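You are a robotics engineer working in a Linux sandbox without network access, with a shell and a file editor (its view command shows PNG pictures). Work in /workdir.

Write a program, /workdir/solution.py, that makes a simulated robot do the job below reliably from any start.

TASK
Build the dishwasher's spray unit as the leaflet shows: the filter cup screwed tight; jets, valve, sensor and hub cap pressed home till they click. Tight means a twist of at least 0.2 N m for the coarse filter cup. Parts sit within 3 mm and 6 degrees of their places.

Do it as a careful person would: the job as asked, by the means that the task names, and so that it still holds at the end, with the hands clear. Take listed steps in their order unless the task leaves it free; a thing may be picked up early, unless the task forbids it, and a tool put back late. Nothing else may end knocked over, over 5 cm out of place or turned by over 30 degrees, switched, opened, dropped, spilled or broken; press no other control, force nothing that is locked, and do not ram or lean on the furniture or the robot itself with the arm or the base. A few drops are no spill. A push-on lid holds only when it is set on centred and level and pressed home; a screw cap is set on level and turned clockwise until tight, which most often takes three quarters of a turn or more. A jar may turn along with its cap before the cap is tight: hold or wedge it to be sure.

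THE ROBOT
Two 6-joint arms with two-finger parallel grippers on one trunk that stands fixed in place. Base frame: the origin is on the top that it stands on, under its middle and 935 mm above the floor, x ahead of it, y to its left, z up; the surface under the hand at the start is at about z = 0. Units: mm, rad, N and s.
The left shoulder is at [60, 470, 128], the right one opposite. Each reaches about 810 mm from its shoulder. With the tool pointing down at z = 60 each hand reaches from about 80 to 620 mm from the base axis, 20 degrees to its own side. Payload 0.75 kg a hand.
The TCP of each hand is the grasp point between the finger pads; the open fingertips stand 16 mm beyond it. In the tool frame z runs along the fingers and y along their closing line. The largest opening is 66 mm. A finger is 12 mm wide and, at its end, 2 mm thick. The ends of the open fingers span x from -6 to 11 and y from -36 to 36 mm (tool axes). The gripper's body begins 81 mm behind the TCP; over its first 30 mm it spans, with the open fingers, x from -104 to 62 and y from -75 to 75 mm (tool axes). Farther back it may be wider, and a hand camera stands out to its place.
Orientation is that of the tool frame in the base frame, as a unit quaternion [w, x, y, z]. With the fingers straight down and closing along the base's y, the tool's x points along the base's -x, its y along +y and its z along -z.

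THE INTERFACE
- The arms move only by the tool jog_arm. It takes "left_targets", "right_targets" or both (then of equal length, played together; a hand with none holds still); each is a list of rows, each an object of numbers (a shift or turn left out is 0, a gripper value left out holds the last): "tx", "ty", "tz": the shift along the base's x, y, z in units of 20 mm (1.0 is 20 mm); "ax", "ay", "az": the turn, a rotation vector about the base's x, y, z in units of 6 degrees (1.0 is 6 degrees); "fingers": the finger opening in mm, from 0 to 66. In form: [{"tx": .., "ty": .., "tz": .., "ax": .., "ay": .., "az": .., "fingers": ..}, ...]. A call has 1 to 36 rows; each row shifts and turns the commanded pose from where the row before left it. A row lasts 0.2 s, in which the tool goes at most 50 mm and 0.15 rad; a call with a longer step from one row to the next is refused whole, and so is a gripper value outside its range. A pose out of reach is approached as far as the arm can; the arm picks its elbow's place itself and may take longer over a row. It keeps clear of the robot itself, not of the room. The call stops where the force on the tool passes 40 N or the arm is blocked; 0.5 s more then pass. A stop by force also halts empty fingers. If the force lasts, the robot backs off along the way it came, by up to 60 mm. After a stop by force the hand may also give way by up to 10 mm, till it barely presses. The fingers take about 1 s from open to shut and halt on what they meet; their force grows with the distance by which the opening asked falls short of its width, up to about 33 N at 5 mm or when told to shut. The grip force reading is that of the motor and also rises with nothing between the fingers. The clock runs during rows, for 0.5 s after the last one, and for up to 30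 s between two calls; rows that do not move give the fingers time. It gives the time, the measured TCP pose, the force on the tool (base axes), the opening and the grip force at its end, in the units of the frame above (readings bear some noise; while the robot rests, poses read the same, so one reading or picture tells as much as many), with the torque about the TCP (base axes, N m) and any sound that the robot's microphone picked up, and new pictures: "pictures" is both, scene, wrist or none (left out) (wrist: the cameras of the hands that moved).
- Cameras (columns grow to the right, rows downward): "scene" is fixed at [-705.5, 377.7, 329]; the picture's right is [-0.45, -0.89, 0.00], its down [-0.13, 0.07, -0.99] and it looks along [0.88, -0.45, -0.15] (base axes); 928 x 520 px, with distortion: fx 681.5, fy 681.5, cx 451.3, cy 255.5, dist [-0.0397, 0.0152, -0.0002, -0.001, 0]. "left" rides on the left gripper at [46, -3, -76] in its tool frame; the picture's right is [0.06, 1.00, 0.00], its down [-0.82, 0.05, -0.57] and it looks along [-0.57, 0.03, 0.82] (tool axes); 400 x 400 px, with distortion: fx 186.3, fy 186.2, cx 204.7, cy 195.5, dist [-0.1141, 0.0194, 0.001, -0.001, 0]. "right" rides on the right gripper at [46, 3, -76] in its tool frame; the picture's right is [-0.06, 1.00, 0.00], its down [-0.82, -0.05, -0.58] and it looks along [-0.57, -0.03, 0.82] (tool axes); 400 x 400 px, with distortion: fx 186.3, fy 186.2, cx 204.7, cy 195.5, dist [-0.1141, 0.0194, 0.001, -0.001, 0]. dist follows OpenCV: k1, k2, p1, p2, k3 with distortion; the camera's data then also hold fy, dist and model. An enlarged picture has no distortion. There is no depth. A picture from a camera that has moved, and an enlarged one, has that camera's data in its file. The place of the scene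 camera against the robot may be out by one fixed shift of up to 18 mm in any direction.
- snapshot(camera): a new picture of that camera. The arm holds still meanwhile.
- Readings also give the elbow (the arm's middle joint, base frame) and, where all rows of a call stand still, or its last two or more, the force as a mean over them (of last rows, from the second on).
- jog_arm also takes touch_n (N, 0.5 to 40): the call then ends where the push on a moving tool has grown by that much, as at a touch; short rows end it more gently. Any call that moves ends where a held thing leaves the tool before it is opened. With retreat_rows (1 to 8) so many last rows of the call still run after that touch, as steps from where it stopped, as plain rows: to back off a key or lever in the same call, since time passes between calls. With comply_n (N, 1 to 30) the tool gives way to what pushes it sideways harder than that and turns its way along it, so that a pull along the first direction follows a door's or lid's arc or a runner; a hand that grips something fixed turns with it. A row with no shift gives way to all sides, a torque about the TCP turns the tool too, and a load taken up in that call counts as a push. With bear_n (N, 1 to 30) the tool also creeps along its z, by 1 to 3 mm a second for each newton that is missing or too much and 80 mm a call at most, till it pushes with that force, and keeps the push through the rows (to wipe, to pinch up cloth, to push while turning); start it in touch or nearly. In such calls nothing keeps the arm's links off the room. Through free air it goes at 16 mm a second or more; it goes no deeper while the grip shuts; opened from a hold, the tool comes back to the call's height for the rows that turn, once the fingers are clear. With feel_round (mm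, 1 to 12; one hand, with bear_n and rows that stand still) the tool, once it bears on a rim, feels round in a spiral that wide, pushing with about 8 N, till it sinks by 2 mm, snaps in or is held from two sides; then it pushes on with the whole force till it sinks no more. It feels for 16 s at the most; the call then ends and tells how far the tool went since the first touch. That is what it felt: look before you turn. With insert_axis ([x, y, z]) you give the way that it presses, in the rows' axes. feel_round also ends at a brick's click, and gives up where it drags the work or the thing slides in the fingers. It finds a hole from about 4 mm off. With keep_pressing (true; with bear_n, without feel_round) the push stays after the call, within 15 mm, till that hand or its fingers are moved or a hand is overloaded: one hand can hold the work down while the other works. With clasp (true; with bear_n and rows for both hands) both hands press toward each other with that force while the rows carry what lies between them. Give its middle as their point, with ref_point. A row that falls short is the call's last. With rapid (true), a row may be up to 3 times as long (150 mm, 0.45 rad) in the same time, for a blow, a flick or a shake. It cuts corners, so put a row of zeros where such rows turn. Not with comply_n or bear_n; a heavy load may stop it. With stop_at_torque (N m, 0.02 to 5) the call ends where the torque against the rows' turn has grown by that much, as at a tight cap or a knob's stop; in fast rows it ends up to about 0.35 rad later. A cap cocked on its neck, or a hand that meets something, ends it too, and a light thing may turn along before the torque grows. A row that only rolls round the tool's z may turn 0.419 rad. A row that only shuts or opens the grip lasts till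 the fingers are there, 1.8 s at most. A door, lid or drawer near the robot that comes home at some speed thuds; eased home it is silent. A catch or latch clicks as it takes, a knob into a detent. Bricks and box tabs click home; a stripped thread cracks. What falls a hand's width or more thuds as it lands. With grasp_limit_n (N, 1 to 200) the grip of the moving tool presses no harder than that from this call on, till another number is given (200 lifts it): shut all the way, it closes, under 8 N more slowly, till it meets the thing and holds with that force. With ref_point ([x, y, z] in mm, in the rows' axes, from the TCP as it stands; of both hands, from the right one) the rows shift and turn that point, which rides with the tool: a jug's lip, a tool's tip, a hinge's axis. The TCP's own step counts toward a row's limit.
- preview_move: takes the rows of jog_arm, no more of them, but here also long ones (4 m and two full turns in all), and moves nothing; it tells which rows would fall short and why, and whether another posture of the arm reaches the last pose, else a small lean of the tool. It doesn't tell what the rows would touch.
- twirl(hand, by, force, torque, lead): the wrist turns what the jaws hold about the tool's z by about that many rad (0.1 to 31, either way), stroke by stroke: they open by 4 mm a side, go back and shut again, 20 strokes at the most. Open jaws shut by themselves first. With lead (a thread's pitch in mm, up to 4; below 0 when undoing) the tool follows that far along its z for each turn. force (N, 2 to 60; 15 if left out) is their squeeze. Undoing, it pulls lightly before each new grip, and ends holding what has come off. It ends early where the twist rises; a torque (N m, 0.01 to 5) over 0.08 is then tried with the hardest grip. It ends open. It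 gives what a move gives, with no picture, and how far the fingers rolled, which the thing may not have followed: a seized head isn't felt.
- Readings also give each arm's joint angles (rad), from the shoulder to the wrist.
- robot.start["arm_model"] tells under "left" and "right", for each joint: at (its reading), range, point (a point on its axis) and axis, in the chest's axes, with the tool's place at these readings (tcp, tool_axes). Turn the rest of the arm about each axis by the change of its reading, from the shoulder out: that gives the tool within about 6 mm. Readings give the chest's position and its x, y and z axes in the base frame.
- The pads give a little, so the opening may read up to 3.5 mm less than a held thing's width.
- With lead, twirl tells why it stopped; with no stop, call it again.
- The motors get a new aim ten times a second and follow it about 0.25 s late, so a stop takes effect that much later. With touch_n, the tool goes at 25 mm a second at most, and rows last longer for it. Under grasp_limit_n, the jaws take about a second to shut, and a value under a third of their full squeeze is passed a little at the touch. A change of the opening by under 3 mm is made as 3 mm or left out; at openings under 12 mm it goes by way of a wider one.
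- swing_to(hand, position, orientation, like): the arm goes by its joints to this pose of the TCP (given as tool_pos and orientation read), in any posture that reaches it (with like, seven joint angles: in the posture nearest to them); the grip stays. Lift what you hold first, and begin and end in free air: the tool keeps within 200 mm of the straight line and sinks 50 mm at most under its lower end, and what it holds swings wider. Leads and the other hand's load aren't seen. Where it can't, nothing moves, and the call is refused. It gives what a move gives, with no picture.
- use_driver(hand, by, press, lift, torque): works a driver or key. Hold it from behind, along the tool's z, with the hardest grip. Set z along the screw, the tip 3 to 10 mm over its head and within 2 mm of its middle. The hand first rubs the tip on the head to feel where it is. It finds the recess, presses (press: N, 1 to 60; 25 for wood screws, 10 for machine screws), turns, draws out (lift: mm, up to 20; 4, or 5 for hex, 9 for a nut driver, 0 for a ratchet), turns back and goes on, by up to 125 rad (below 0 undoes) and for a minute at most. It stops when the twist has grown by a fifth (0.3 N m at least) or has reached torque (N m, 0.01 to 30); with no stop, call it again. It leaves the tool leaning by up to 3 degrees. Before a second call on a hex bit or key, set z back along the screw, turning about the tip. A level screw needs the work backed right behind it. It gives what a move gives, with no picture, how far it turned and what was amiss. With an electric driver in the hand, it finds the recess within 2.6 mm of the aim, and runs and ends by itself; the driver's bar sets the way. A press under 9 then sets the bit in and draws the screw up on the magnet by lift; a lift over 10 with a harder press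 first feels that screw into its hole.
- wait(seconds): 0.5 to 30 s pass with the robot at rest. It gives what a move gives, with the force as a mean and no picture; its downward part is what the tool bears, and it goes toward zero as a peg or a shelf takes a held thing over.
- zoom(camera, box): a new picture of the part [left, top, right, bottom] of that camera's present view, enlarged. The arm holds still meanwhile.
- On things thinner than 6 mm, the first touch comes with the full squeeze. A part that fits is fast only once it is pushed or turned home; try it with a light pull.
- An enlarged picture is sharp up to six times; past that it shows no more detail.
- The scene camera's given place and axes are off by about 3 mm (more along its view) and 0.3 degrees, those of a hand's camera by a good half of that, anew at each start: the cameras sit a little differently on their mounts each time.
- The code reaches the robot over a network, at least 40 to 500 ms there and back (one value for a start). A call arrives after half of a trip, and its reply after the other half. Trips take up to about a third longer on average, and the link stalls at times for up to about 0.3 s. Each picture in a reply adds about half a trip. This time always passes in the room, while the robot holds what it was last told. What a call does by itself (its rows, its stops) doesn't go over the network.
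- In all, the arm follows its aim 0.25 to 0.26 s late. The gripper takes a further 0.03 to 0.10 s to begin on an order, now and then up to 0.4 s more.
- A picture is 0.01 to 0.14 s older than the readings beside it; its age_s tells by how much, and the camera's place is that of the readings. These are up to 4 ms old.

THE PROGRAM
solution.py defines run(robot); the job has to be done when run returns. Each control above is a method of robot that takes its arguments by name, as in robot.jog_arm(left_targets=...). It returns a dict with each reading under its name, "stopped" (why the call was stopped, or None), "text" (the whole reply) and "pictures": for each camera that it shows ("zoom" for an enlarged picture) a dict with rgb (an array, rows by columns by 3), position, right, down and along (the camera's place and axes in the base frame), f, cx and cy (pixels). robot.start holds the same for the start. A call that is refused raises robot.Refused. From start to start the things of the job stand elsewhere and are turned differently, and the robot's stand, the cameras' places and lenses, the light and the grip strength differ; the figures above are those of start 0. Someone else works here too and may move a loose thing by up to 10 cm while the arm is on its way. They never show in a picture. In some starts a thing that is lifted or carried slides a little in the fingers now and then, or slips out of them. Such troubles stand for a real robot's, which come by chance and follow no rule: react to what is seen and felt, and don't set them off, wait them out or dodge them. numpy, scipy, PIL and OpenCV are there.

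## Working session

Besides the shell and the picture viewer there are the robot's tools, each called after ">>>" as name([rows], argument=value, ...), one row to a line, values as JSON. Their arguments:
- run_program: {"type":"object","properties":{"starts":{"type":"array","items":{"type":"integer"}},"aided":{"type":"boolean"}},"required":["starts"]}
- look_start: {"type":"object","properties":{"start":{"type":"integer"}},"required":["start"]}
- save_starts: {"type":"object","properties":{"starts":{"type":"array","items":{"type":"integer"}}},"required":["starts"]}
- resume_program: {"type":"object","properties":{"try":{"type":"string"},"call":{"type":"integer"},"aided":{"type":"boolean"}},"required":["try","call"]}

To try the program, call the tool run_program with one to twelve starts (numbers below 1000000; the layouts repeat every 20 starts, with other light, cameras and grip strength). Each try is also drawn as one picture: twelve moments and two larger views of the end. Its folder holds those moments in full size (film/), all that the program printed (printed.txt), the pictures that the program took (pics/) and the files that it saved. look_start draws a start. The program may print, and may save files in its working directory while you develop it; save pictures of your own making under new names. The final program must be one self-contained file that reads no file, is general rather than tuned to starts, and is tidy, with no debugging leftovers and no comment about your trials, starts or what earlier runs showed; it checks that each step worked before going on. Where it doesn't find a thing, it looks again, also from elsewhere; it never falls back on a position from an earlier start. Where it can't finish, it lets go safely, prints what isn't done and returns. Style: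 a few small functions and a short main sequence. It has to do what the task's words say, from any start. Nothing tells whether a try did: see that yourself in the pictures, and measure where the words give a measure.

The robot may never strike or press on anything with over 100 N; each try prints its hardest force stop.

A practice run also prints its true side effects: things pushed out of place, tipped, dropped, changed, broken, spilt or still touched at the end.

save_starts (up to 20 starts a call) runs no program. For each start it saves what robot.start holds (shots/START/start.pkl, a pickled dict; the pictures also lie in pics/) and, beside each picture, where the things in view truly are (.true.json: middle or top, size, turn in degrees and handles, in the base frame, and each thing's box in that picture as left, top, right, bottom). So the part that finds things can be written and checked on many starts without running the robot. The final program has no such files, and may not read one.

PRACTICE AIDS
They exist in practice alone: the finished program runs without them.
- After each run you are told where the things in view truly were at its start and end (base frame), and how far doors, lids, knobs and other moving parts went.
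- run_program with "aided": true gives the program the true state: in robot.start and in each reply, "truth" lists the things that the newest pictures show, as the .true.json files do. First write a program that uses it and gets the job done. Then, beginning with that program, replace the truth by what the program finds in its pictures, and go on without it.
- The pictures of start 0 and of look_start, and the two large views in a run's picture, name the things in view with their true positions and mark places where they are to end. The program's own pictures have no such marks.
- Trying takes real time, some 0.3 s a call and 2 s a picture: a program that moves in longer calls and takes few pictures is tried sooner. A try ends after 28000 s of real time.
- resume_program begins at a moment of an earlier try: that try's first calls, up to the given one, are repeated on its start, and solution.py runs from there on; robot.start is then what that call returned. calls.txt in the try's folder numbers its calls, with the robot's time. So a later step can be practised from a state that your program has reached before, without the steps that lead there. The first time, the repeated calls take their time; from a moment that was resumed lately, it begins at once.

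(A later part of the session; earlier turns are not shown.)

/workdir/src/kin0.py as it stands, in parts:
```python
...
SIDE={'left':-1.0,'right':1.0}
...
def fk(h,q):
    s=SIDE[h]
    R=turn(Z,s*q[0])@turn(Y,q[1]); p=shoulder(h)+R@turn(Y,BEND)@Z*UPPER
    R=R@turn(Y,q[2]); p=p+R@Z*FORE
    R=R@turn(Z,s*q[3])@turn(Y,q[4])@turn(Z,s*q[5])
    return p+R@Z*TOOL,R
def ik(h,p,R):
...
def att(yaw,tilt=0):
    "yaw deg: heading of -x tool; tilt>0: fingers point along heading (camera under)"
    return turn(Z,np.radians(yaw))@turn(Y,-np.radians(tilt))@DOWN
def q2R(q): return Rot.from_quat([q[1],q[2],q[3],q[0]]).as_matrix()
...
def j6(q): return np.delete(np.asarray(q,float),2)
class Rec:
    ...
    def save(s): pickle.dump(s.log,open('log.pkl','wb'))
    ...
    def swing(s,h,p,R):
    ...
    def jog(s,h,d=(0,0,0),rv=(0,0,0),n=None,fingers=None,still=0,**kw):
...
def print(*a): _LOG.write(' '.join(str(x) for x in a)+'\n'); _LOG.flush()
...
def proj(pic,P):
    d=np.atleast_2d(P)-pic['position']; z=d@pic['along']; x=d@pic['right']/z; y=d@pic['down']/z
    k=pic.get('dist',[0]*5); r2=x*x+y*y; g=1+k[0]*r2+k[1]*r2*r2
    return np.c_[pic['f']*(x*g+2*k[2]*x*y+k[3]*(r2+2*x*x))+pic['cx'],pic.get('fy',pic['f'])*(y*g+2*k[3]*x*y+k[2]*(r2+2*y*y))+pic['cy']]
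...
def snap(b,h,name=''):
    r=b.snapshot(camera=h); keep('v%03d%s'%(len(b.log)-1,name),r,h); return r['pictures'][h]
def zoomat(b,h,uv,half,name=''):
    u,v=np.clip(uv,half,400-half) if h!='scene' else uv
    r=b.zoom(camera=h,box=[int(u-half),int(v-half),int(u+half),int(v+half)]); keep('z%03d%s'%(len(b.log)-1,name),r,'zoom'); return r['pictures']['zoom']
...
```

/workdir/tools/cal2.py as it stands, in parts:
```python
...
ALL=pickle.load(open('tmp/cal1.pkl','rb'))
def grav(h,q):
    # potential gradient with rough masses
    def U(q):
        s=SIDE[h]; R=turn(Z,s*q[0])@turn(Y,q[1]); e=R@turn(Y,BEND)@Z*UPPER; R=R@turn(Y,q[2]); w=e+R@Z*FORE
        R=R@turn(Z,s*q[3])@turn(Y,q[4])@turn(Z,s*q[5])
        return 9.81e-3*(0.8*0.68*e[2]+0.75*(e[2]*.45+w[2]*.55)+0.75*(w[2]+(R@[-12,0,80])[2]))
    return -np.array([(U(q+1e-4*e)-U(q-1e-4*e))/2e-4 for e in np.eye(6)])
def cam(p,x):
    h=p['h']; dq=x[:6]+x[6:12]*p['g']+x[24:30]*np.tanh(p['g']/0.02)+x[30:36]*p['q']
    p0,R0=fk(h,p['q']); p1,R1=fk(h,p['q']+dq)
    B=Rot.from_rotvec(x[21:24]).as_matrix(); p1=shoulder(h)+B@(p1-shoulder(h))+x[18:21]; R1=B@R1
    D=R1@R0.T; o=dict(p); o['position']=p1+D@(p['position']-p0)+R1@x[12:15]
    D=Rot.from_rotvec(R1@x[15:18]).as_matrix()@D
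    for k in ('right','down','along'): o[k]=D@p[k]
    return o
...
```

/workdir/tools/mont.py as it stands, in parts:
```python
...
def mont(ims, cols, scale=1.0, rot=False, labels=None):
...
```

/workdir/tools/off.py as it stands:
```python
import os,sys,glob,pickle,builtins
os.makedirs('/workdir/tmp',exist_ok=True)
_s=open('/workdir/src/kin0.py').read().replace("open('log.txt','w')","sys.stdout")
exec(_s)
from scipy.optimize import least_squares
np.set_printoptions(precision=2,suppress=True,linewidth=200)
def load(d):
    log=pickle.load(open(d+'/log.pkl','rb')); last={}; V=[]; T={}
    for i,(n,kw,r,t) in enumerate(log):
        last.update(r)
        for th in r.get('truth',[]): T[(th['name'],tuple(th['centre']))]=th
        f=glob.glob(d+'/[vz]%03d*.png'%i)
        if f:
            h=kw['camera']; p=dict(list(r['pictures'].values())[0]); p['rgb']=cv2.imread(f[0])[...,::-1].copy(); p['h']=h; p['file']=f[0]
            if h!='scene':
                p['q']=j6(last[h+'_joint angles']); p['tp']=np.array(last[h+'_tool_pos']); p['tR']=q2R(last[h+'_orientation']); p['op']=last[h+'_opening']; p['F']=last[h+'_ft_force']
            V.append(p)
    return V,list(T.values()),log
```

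```bash
cd /workdir; cat > tools/cal3.py <<'E'
__name__='x'
exec(open('/workdir/tools/cal2.py').read())
sys.path.insert(0,'tools'); from mont import mont
sig=np.r_[[2*d]*6,d*np.array([1e-4,.15,.2,1,1,1]),[1.5]*3,[.2*d]*3,[1e-3]*3,[1e-6]*3,[1e-6]*12]
CAL={}
for st,V in ALL.items():
    for h in SIDE:
        W=[p for p in V if p['h']==h and len(p['P'])>=5]
        for p in V: p['g']=grav(p['h'],p['q'])
        f=lambda z:np.concatenate([(proj(cam(p,z*sig),p['P'])-p['U']).ravel() for p in W])
        CAL[st,h]=least_squares(lambda z:np.r_[f(z)/.5,z],np.zeros(36),loss='soft_l1',f_scale=2).x*sig
V4,_,_=load('runs/004_start0')
for p in V4: p['g']=grav(p['h'],p['q'])
OUT={st:[cam(p,CAL[st,p['h']]) for p in V] for st,V in ALL.items()}
OUT['z']=[cam(p,CAL[0,p['h']]) for p in V4]
pickle.dump(OUT,open('tmp/cal3.pkl','wb'))
def ortho(p,o,ex,ey,W,H,s):
    u,v=np.meshgrid((np.arange(W)-W/2)/s,(np.arange(H)-H/2)/s); P=o+u.reshape(-1,1)*ex-v.reshape(-1,1)*ey
    m=proj(p,P).reshape(H,W,2).astype(np.float32); return cv2.remap(p['rgb'],m,None,cv2.INTER_CUBIC)
ims=[];lab=[]
for z in (36,40,44,48,80,135):
    S=np.array([ortho(p,np.array([302.5,-115,z]),-Y,X,600,440,2.5) for p in OUT[0][24:]]).astype(float); S[S.max(3)<22]=np.nan
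    im=np.nan_to_num(np.nanmedian(S,0)).astype(np.uint8)[...,::-1].copy()
    for gx in range(-100,101,20):
        for gy in range(-80,81,20): cv2.circle(im,(int(300+gx*2.5),int(220-gy*2.5)),2 if gx==gy==0 else 1,(0,255,255),-1)
    ims.append(im); lab.append(str(z))
cv2.imwrite('tmp/a.png',mont(ims,3,labels=lab))
E
python3 tools/cal3.py 2>&1 | tail -3
```

```text
(no output)
```

View /workdir/tmp/a.png

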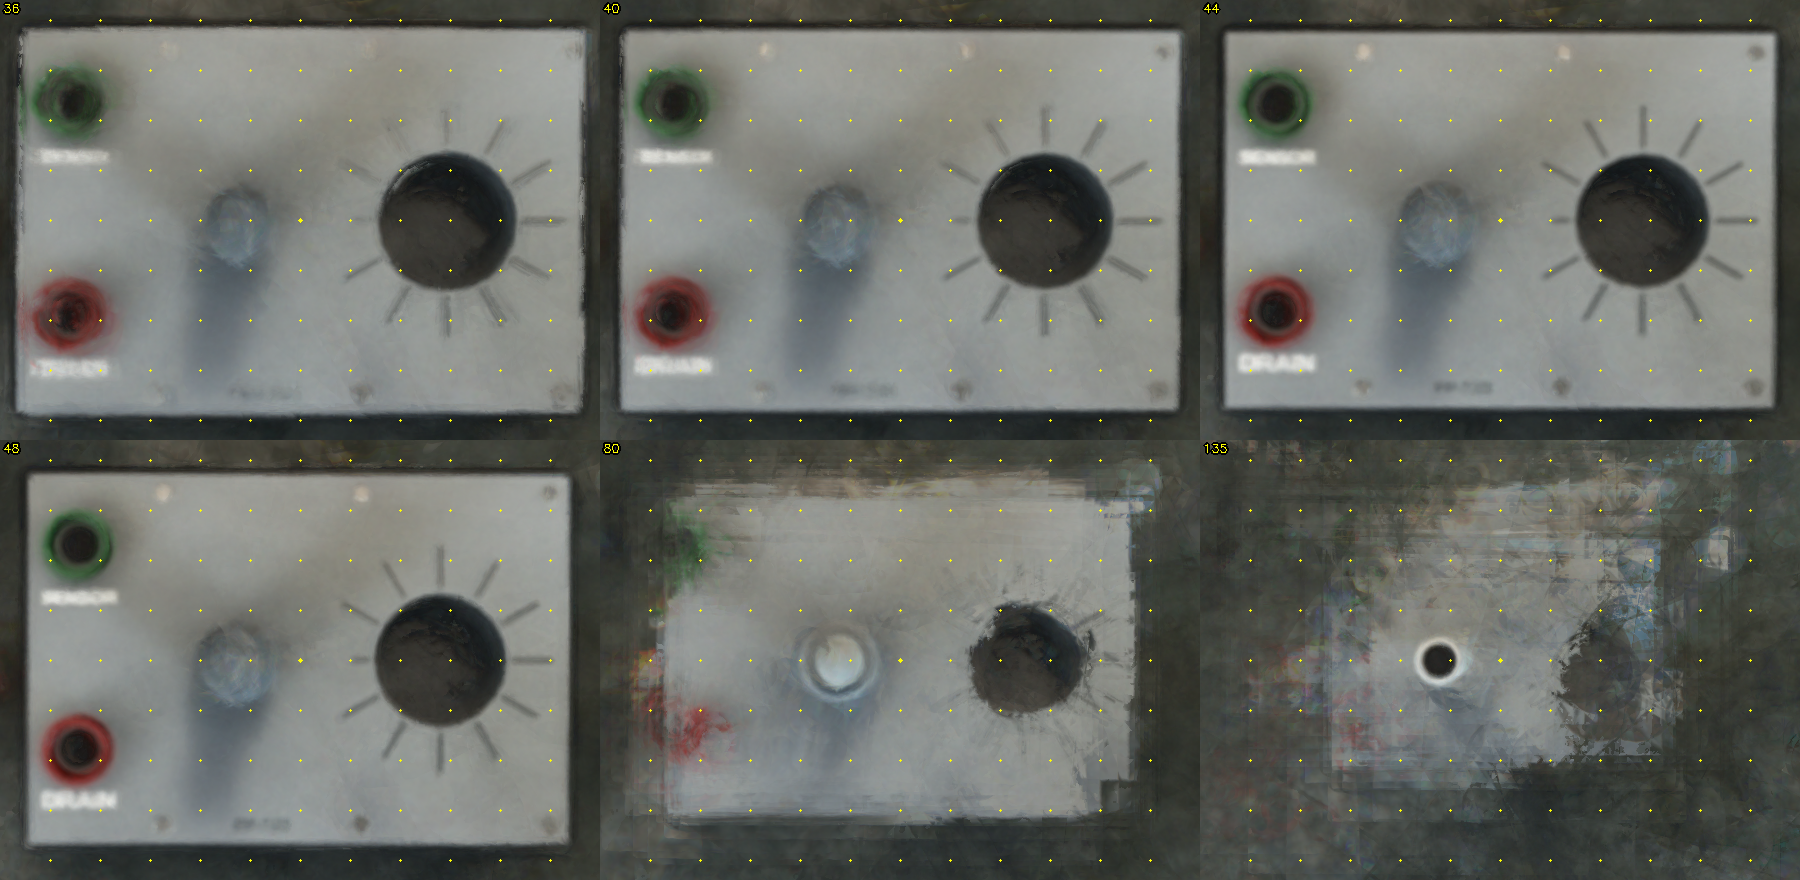

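```bash
cd /workdir; cat > tools/stiff.py <<'E'
__name__='x'
exec(open('/workdir/tools/cal2.py').read())
def jac(h,q):
    p,R=fk(h,q); J=[]
    for e in np.eye(6):
        p1,R1=fk(h,q+1e-5*e); J.append(np.r_[(p1-p)/1e3,Rot.from_matrix(R1@R.T).as_rotvec()]/1e-5)
    return np.array(J).T
np.set_printoptions(precision=4)
for h in SIDE:
  E=[];G=[];Tq=[];Sg=[];ST=[]
  for dname in ('004_start0','005_start0','005_start3','005_start5'):
    log=pickle.load(open('runs/%s/log.pkl'%dname,'rb')); prev=j6(log[0][2][h+'_joint angles'])
    for n,kw,r,t in log:
        if n=='swing_to' and kw['hand']==h and 'like' in kw:
            qc=j6(kw['like']); q=j6(r[h+'_joint angles']); q=min(ik(h,r[h+'_tool_pos'],q2R(r[h+'_orientation'])),key=lambda a:abs(a-q).max())
            E.append(q-qc); G.append(grav(h,q)); Tq.append(jac(h,q).T@np.r_[r[h+'_ft_force'],r[h+'_moment']]); Sg.append(np.tanh((q-prev)/.03)); prev=q; ST.append(dname[-1])
  E,G,Tq,Sg,ST=map(np.array,(E,G,Tq,Sg,ST))
  for j in range(6):
    A=np.c_[G[:,j],Sg[:,j],np.ones(len(E))]; c=np.linalg.lstsq(A,E[:,j],rcond=1e-6)[0]
    B=np.c_[E[:,j],G[:,j],np.ones(len(E))]; k=np.linalg.lstsq(B,Tq[:,j],rcond=1e-6)[0]
    print(h[0],j,'err=g,sgn,1',c,'sd %.4f'%np.std(A@c-E[:,j]),'| tau=e,g,1',k,'sd %.3f'%np.std(B@k-Tq[:,j]), [round(np.linalg.lstsq(A[ST==s],E[ST==s,j],rcond=1e-6)[0][1].item(),4) for s in '035'])
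E
python3 tools/stiff.py
cat > src/e4.py <<'E'
def run(robot):
    b=Rec(robot)
    try: main(b)
    finally: b.save()
def main(b):
    sc=b.start['pictures']['scene']; P=np.array([250,230,275.]); a=np.degrees(np.arctan2(P[1]-sc['position'][1],P[0]-sc['position'][0]))
    for yaw,f in ((0,66),(0,14),(-90,14)):
        b.swing('left',P,att(a+yaw-2))
        b.jog('left',fingers=f)
        zoomat(b,'scene',proj(sc,P+[0,0,80])[0],85,'hand')
        pic=snap(b,'left'); zoomat(b,'left',(200,175),70 if f>30 else 34,'tip')
    h='right'; b.swing(h,np.array([300,-150,220.]),att(50))
    p,R=np.array([300,-150,220.]),att(50); q=ik(h,p,R)[0]; rng=np.random.default_rng(0)
    for i in range(90):
        q=q+rng.normal(size=6)*[.008,.008,.01,.03,.03,.04]*(rng.random(6)<.7)
        p1,R1=fk(h,q); b.jog(h,p1-p,Rot.from_matrix(R1@R.T).as_rotvec(),still=(0,1,3)[i//30]); p,R=p1,R1
        if i%5==0: b.jog(h)
    for i in range(4): b.jog(h,still=4)
    for f in (50,40,30,20): b.jog(h,fingers=f)
E
cat src/kin0.py src/e4.py > solution.py
```

```text
l 0 err=g,sgn,1 [-0.     -0.0041  0.0004] sd 0.0024 | tau=e,g,1 [15.7152 -0.      0.0206] sd 0.448 [-0.0036, -0.0038, -0.0051]
l 1 err=g,sgn,1 [ 0.0028 -0.0124  0.0001] sd 0.0045 | tau=e,g,1 [-6.3707  0.1098 -0.2857] sd 0.543 [-0.0117, -0.0142, -0.0135]
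l 2 err=g,sgn,1 [ 0.0002 -0.0102  0.0092] sd 0.0042 | tau=e,g,1 [126.3807  -1.2246   3.0208] sd 0.771 [-0.0101, -0.0097, -0.0094]
l 3 err=g,sgn,1 [ 0.0147 -0.0037  0.0003] sd 0.0023 | tau=e,g,1 [ 5.7101 -0.0088 -0.0053] sd 0.135 [-0.0035, -0.0041, -0.0035]
l 4 err=g,sgn,1 [ 0.0078 -0.0029 -0.0003] sd 0.0039 | tau=e,g,1 [-90.4338  -1.0926   0.1611] sd 1.092 [-0.0028, -0.0031, -0.0024]
l 5 err=g,sgn,1 [-0.0467 -0.0075  0.0004] sd 0.0035 | tau=e,g,1 [ 6.1657 -1.1599 -0.0022] sd 0.031 [-0.0079, -0.0067, -0.0074]
r 0 err=g,sgn,1 [ 0.     -0.0039  0.0006] sd 0.0026 | tau=e,g,1 [27.9312  0.     -0.0649] sd 0.406 [-0.005, -0.0026, -0.0035]
r 1 err=g,sgn,1 [ 0.0031 -0.0124 -0.0017] sd 0.0035 | tau=e,g,1 [-20.5707   0.0957  -0.0761] sd 0.448 [-0.0113, -0.0139, -0.0137]
r 2 err=g,sgn,1 [ 0.002  -0.0103  0.003 ] sd 0.0030 | tau=e,g,1 [138.9614  -0.6332   0.8159] sd 0.713 [-0.0103, -0.0098, -0.0104]
r 3 err=g,sgn,1 [ 0.0232 -0.0021 -0.0003] sd 0.0025 | tau=e,g,1 [ 3.8649 -0.1869  0.0284] sd 0.142 [-0.0018, -0.0031, -0.0014]
r 4 err=g,sgn,1 [ 0.01   -0.0034 -0.0002] sd 0.0032 | tau=e,g,1 [-75.6     -0.1848   0.0151] sd 1.153 [-0.0037, -0.0029, -0.0026]
r 5 err=g,sgn,1 [-0.1887 -0.0075 -0.0002] sd 0.0032 | tau=e,g,1 [7.0134 2.2797 0.0034] sd 0.030 [-0.0073, -0.0071, -0.0079]
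```

>>> run_program(starts=[0], aided=true)

```text
start 0: the program ran to its end; ended at 139 s after 132 calls; force stops 0; side effects: none; picture: runs/006_start0/film.png
truly, at the start (base frame, mm): dishwasher sump middle [299.0, -115.0, 67.0], turned -90.0 degrees; fine filter tube middle [248.0, -315.0, 23.0], turned -54.0 degrees; flat strainer middle [395.0, -461.0, 10.0], turned -94.0 degrees; hub seal middle [365.0, 116.0, 4.0], turned 113.0 degrees; bearing ring middle [234.0, -484.0, 5.0], turned -91.0 degrees; bare spray arm middle [502.0, -278.0, 9.0], turned -89.0 degrees; thrust ring middle [425.0, -157.0, 4.0], turned -156.0 degrees; drain check valve middle [221.0, 86.0, 12.0], turned -88.0 degrees; water sensor middle [265.0, 218.0, 10.0], turned 98.0 degrees; coarse filter cup middle [248.0, -417.0, 26.0], turned -49.0 degrees; wash jet middle [304.0, 330.0, 7.0], turned 71.0 degrees; wash jet middle [366.0, 53.0, 7.0], turned -7.0 degrees; drive jet middle [293.0, 36.0, 7.0], turned -87.0 degrees; wash jet middle [365.0, 199.0, 7.0], turned -37.0 degrees; wash jet middle [262.0, 76.0, 7.0], turned -105.0 degrees; wash jet middle [331.0, 164.0, 7.0], turned 7.0 degrees
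truly, at the end (base frame, mm): dishwasher sump middle [299.0, -115.0, 67.0], turned -90.0 degrees; fine filter tube middle [248.0, -315.0, 23.0], turned -54.0 degrees; flat strainer middle [395.0, -461.0, 10.0], turned -94.0 degrees; hub seal middle [365.0, 116.0, 4.0], turned 113.0 degrees; bearing ring middle [234.0, -484.0, 5.0], turned -91.0 degrees; bare spray arm middle [502.0, -278.0, 9.0], turned -89.0 degrees; thrust ring middle [425.0, -157.0, 4.0], turned -156.0 degrees; drain check valve middle [221.0, 86.0, 12.0], turned -88.0 degrees; water sensor middle [265.0, 218.0, 10.0], turned 98.0 degrees; coarse filter cup middle [248.0, -417.0, 26.0], turned -49.0 degrees; wash jet middle [112.0, -98.0, 7.0], turned 74.0 degrees; wash jet middle [304.0, 330.0, 7.0], turned 71.0 degrees; wash jet middle [366.0, 53.0, 7.0], turned -7.0 degrees; drive jet middle [293.0, 36.0, 7.0], turned -87.0 degrees; wash jet middle [365.0, 199.0, 7.0], turned -37.0 degrees; wash jet middle [262.0, 76.0, 7.0], turned -105.0 degrees
```

```bash
cd /workdir; tail -8 runs/006_start0/log.txt; cat > tools/hand.py <<'E'
exec(open('/workdir/tools/cal3.py').read().split('ims=[]')[0])
V,_,_=load('runs/006_start0'); ims=[]
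for i,(ex) in zip((0,3,6),(Y,Y,X)):
    p=V[i]; w=V[i+1]; x=CAL[0,'left']; g=grav('left',w['q']); tp,R=fk('left',w['q']+x[:6]+x[6:12]*g)
    im=ortho(p,tp+R@[0,0,-90],R@ex,-R@Z,600,600,2.5)[...,::-1]; im=((im/255.)**.55*255).astype(np.uint8).copy()
    for gx in range(-100,101,20):
        for gz in range(-200,21,20): cv2.circle(im,(int(300+gx*2.5),int(300+(gz+90)*2.5)),3 if gx==gz==0 else 1,(0,0,255),-1)
    ims.append(im)
cv2.imwrite('tmp/a.png',mont(ims+[cv2.resize(((V[i]['rgb'][...,::-1]/255.)**.55*255).astype(np.uint8),(600,600)) for i in (2,5,8)],3))
E
python3 tools/hand.py
```

```text
125 jog right [0. 0. 0.] moved [ 0.  -0.1 -0.3] at [ 307.4 -241.9  241.8] [0. 0. 0.] None F [0.4, 0.7, 1.1] op 66.0 t 129.9 real 0.8 
126 jog right [0. 0. 0.] moved [ 0.  -0.1 -0.2] at [ 307.4 -242.   241.6] [-0.  -0.  -0.1] None F [-0.3, 0.5, 1.1] op 66.0 t 131.6 real 0.8 
127 jog right [0. 0. 0.] moved [ 0.2  0.1 -0.6] at [ 307.6 -241.9  241. ] [0. 0. 0.] None F [-0.1, -0.1, 1.3] op 66.0 t 133.2 real 0.8 
128 jog right [0. 0. 0.] moved [ 0.1 -0.1 -0.2] at [ 307.7 -242.   240.8] [-0.1  0.1  0. ] None F [-0.3, -0.1, 1.9] op 66.0 t 134.9 real 0.8 
129 jog right [0. 0. 0.] moved [ 0.2 -0.3 -0.3] at [ 307.9 -242.3  240.5] [-0.   0.1 -0. ] None F [-2.4, -1.8, 0.5] op 49.9 t 135.9 real 0.8 
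130 jog right [0. 0. 0.] moved [ 0.2  0.8 -0.4] at [ 308.1 -241.5  240.1] [ 0.2 -0.   0.1] None F [0.9, 3.0, 1.0] op 40.0 t 137.0 real 0.5 
131 jog right [0. 0. 0.] moved [-0.1 -0.4  0. ] at [ 308.  -241.9  240.1] [-0.   0.1 -0. ] None F [-1.0, -0.4, 0.2] op 30.1 t 138.0 real 0.5 
132 jog right [0. 0. 0.] moved [ 0.4 -0.6  0. ] at [ 308.4 -242.5  240.1] [-0.2 -0.2 -0.1] None F [0.2, 0.2, 1.6] op 20.1 t 139.1 real 0.5 
```

View /workdir/tmp/a.png

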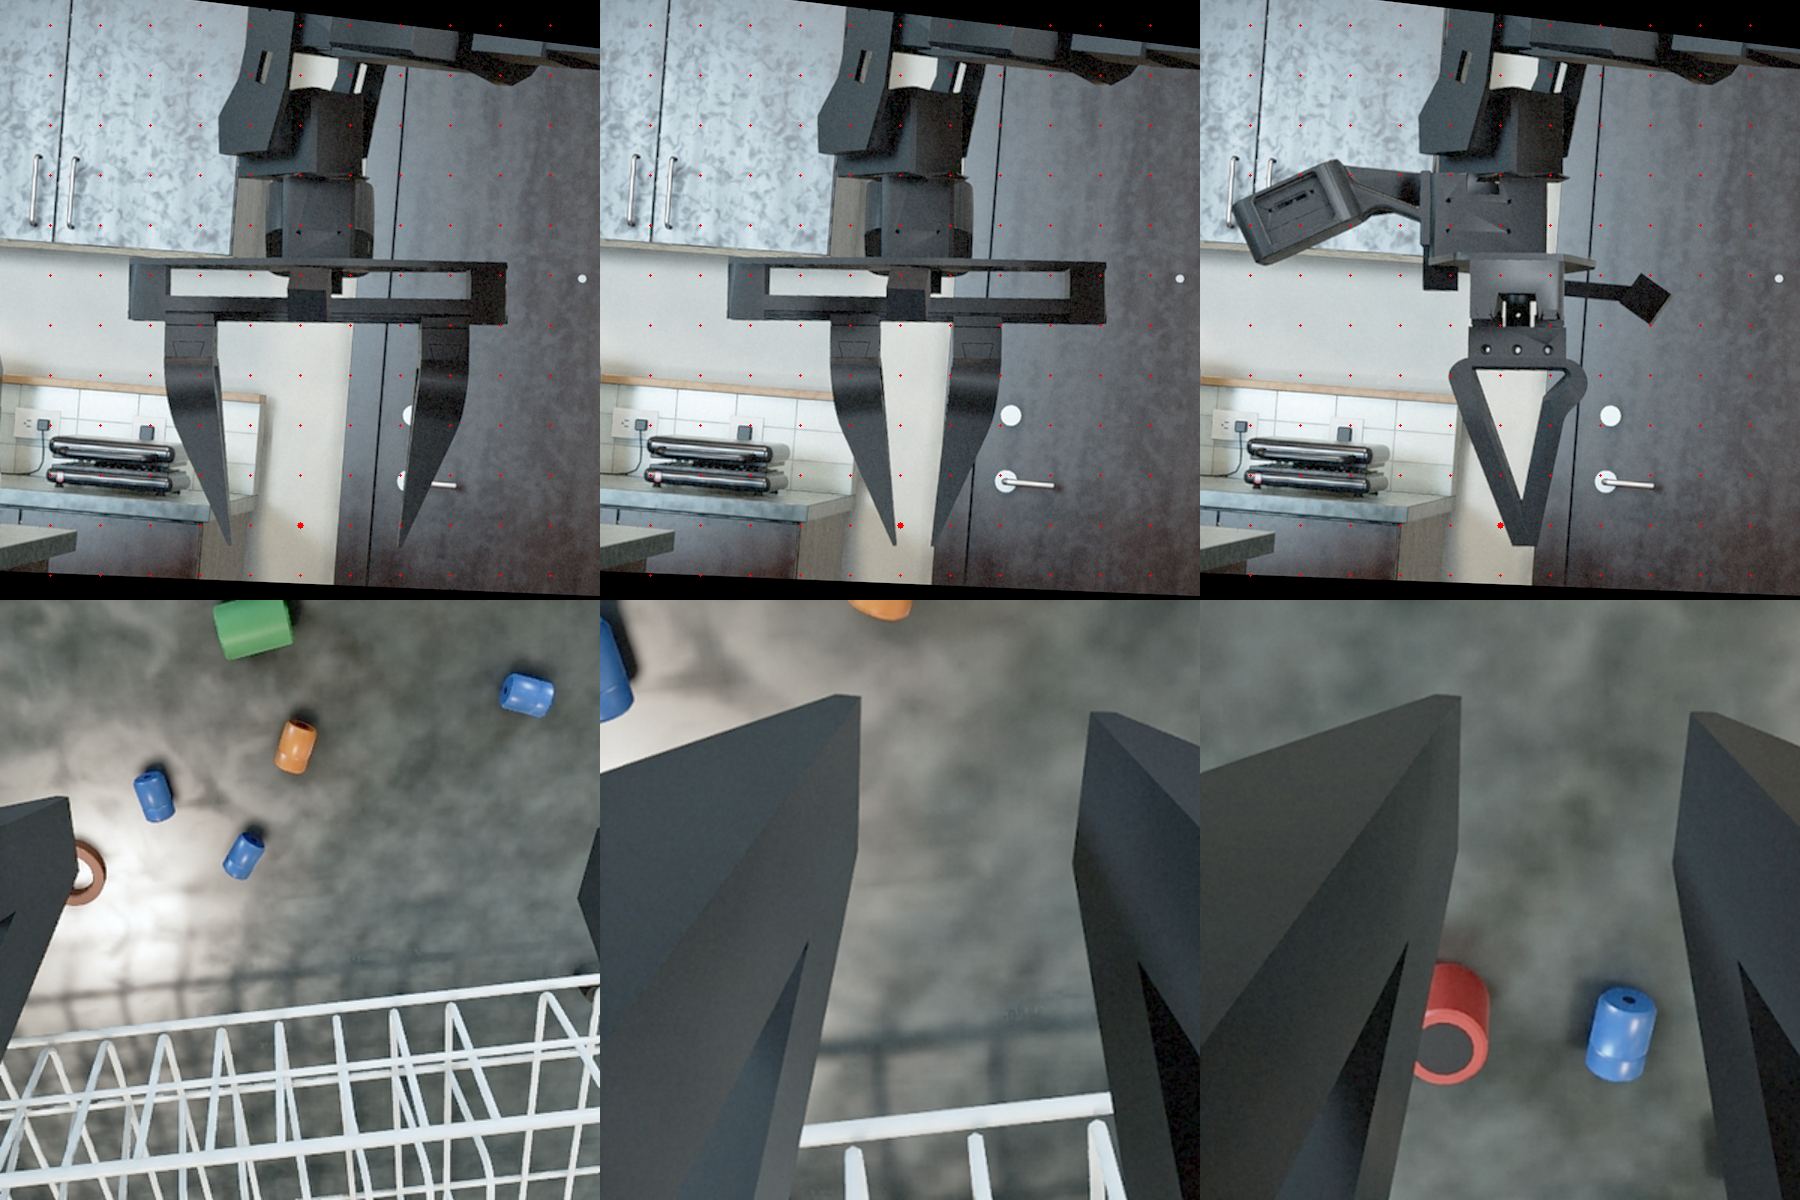

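```bash
cd /workdir; cat > tools/plot.py <<'E'
import cv2,numpy as np
COL=[(200,0,0),(0,0,220),(0,150,0),(0,140,220),(180,0,180),(120,120,0)]
def plot(series,W=900,H=170,title='',dots=False):
    im=np.full((H,W,3),255,np.uint8); S=[(np.arange(len(s)),np.asarray(s,float)) if not isinstance(s,tuple) else s for s in series]
    x0,x1=min(np.min(s[0]) for s in S),max(np.max(s[0]) for s in S); y0,y1=min(np.min(s[1]) for s in S),max(np.max(s[1]) for s in S)
    f=lambda x,y:np.c_[(x-x0)/(x1-x0+1e-12)*(W-10)+5,H-5-(y-y0)/(y1-y0+1e-12)*(H-20)].astype(np.int32)
    if y0<0<y1: cv2.polylines(im,[f(np.array([x0,x1]),np.zeros(2))],False,(200,200,200))
    for s,c in zip(S,COL):
        if not dots: cv2.polylines(im,[f(*s)],False,c,1,cv2.LINE_AA)
        for p in f(*s): cv2.circle(im,tuple(map(int,p)),2,c,-1)
    cv2.putText(im,'%s x[%.4g,%.4g] y[%.4g,%.4g]'%(title,x0,x1,y0,y1),(3,11),0,.4,(0,0,0)); cv2.rectangle(im,(0,0),(W-1,H-1),(0,0,0))
    return im
E
cat > tools/walk.py <<'E'
exec(open('/workdir/tools/stiff.py').read().split('for h in SIDE:\n  E=')[0])
sys.path.insert(0,'tools'); from mont import mont; from plot import plot
log=pickle.load(open('runs/006_start0/log.pkl','rb')); h='right'; QC=[];Q=[];F=[];M=[]
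for n,kw,r,t in log:
    if n=='swing_to' and kw['hand']==h: p,R=np.array(kw['position']),q2R(kw['orientation'])
    elif n=='jog_arm' and 'right_targets' in kw:
        for w in kw['right_targets']:
            p=p+20*np.array([w.get(k,0) for k in ('tx','ty','tz')]); R=Rot.from_rotvec(np.radians([6*w.get(k,0) for k in ('ax','ay','az')])).as_matrix()@R
    else: continue
    QC.append(ik(h,p,R)[0]); Q.append(j6(r[h+'_joint angles'])); F.append(r[h+'_ft_force']); M.append(r[h+'_moment'])
QC,Q,F,M=map(np.array,(QC,Q,F,M)); E=Q-QC
TW=[]
for q,f,m in zip(Q,F,M):
    J=jac(h,q); TW.append(np.r_[(J[:3].T@f)[:3],(J[3:].T@m)[3:]])
TW=np.array(TW)
ims=[np.hstack([plot([QC[:,j],Q[:,j]],700,title=str(j)),plot([(np.diff(Q[:,j]),E[1:,j])],400,dots=True,title='dq,err'),plot([(E[:,j],TW[:,j])],400,dots=True,title='err,tau')]) for j in range(6)]
cv2.imwrite('tmp/a.png',np.vstack(ims))
A=np.c_[E,np.ones(len(E))]; c=np.linalg.lstsq(A,TW,rcond=None)[0]; np.set_printoptions(precision=1); print(c.T); print(np.std(A@c-TW,0)*100)
TW=np.array([jac(h,q).T@np.r_[f,m] for q,f,m in zip(Q,F,M)]);c=np.linalg.lstsq(A,TW,rcond=None)[0]; print(c.T); print(np.std(A@c-TW,0)*100)
E
python3 tools/walk.py
```

```text
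[[ 25.    6.4  -2.3  15.6   0.5   7.9  -0.1]
 [  9.8  28.   57.4  17.4  11.2  -1.9  -0.8]
 [  6.9 -31.7 122.4  20.7  76.8 -14.1  -0.5]
 [  0.3  -0.8  -0.5   5.5   0.6  -0.2   0. ]
 [ -1.   -0.9  -0.1  -1.7   7.9   0.8   0. ]
 [ -0.4   0.7   1.4  -0.7   0.5   7.6  -0. ]]
[19.4 24.9 40.2  3.5  4.4  3. ]
[[ 25.4   5.8  -3.6  16.1  -0.6   0.4  -0.1]
 [  8.8  27.   57.1  15.6  19.   -1.8  -0.8]
 [  6.  -32.7 122.2  19.   84.6 -14.   -0.5]
 [ 12.4   1.    4.   14.2   3.9   3.4  -0. ]
 [  0.2 -42.1  56.4   2.6  58.4  -8.2   0.2]
 [ -0.4   0.7   1.4  -0.7   0.5   7.6  -0. ]]
[19.1 24.4 38.2  9.9 21.2  3. ]
```

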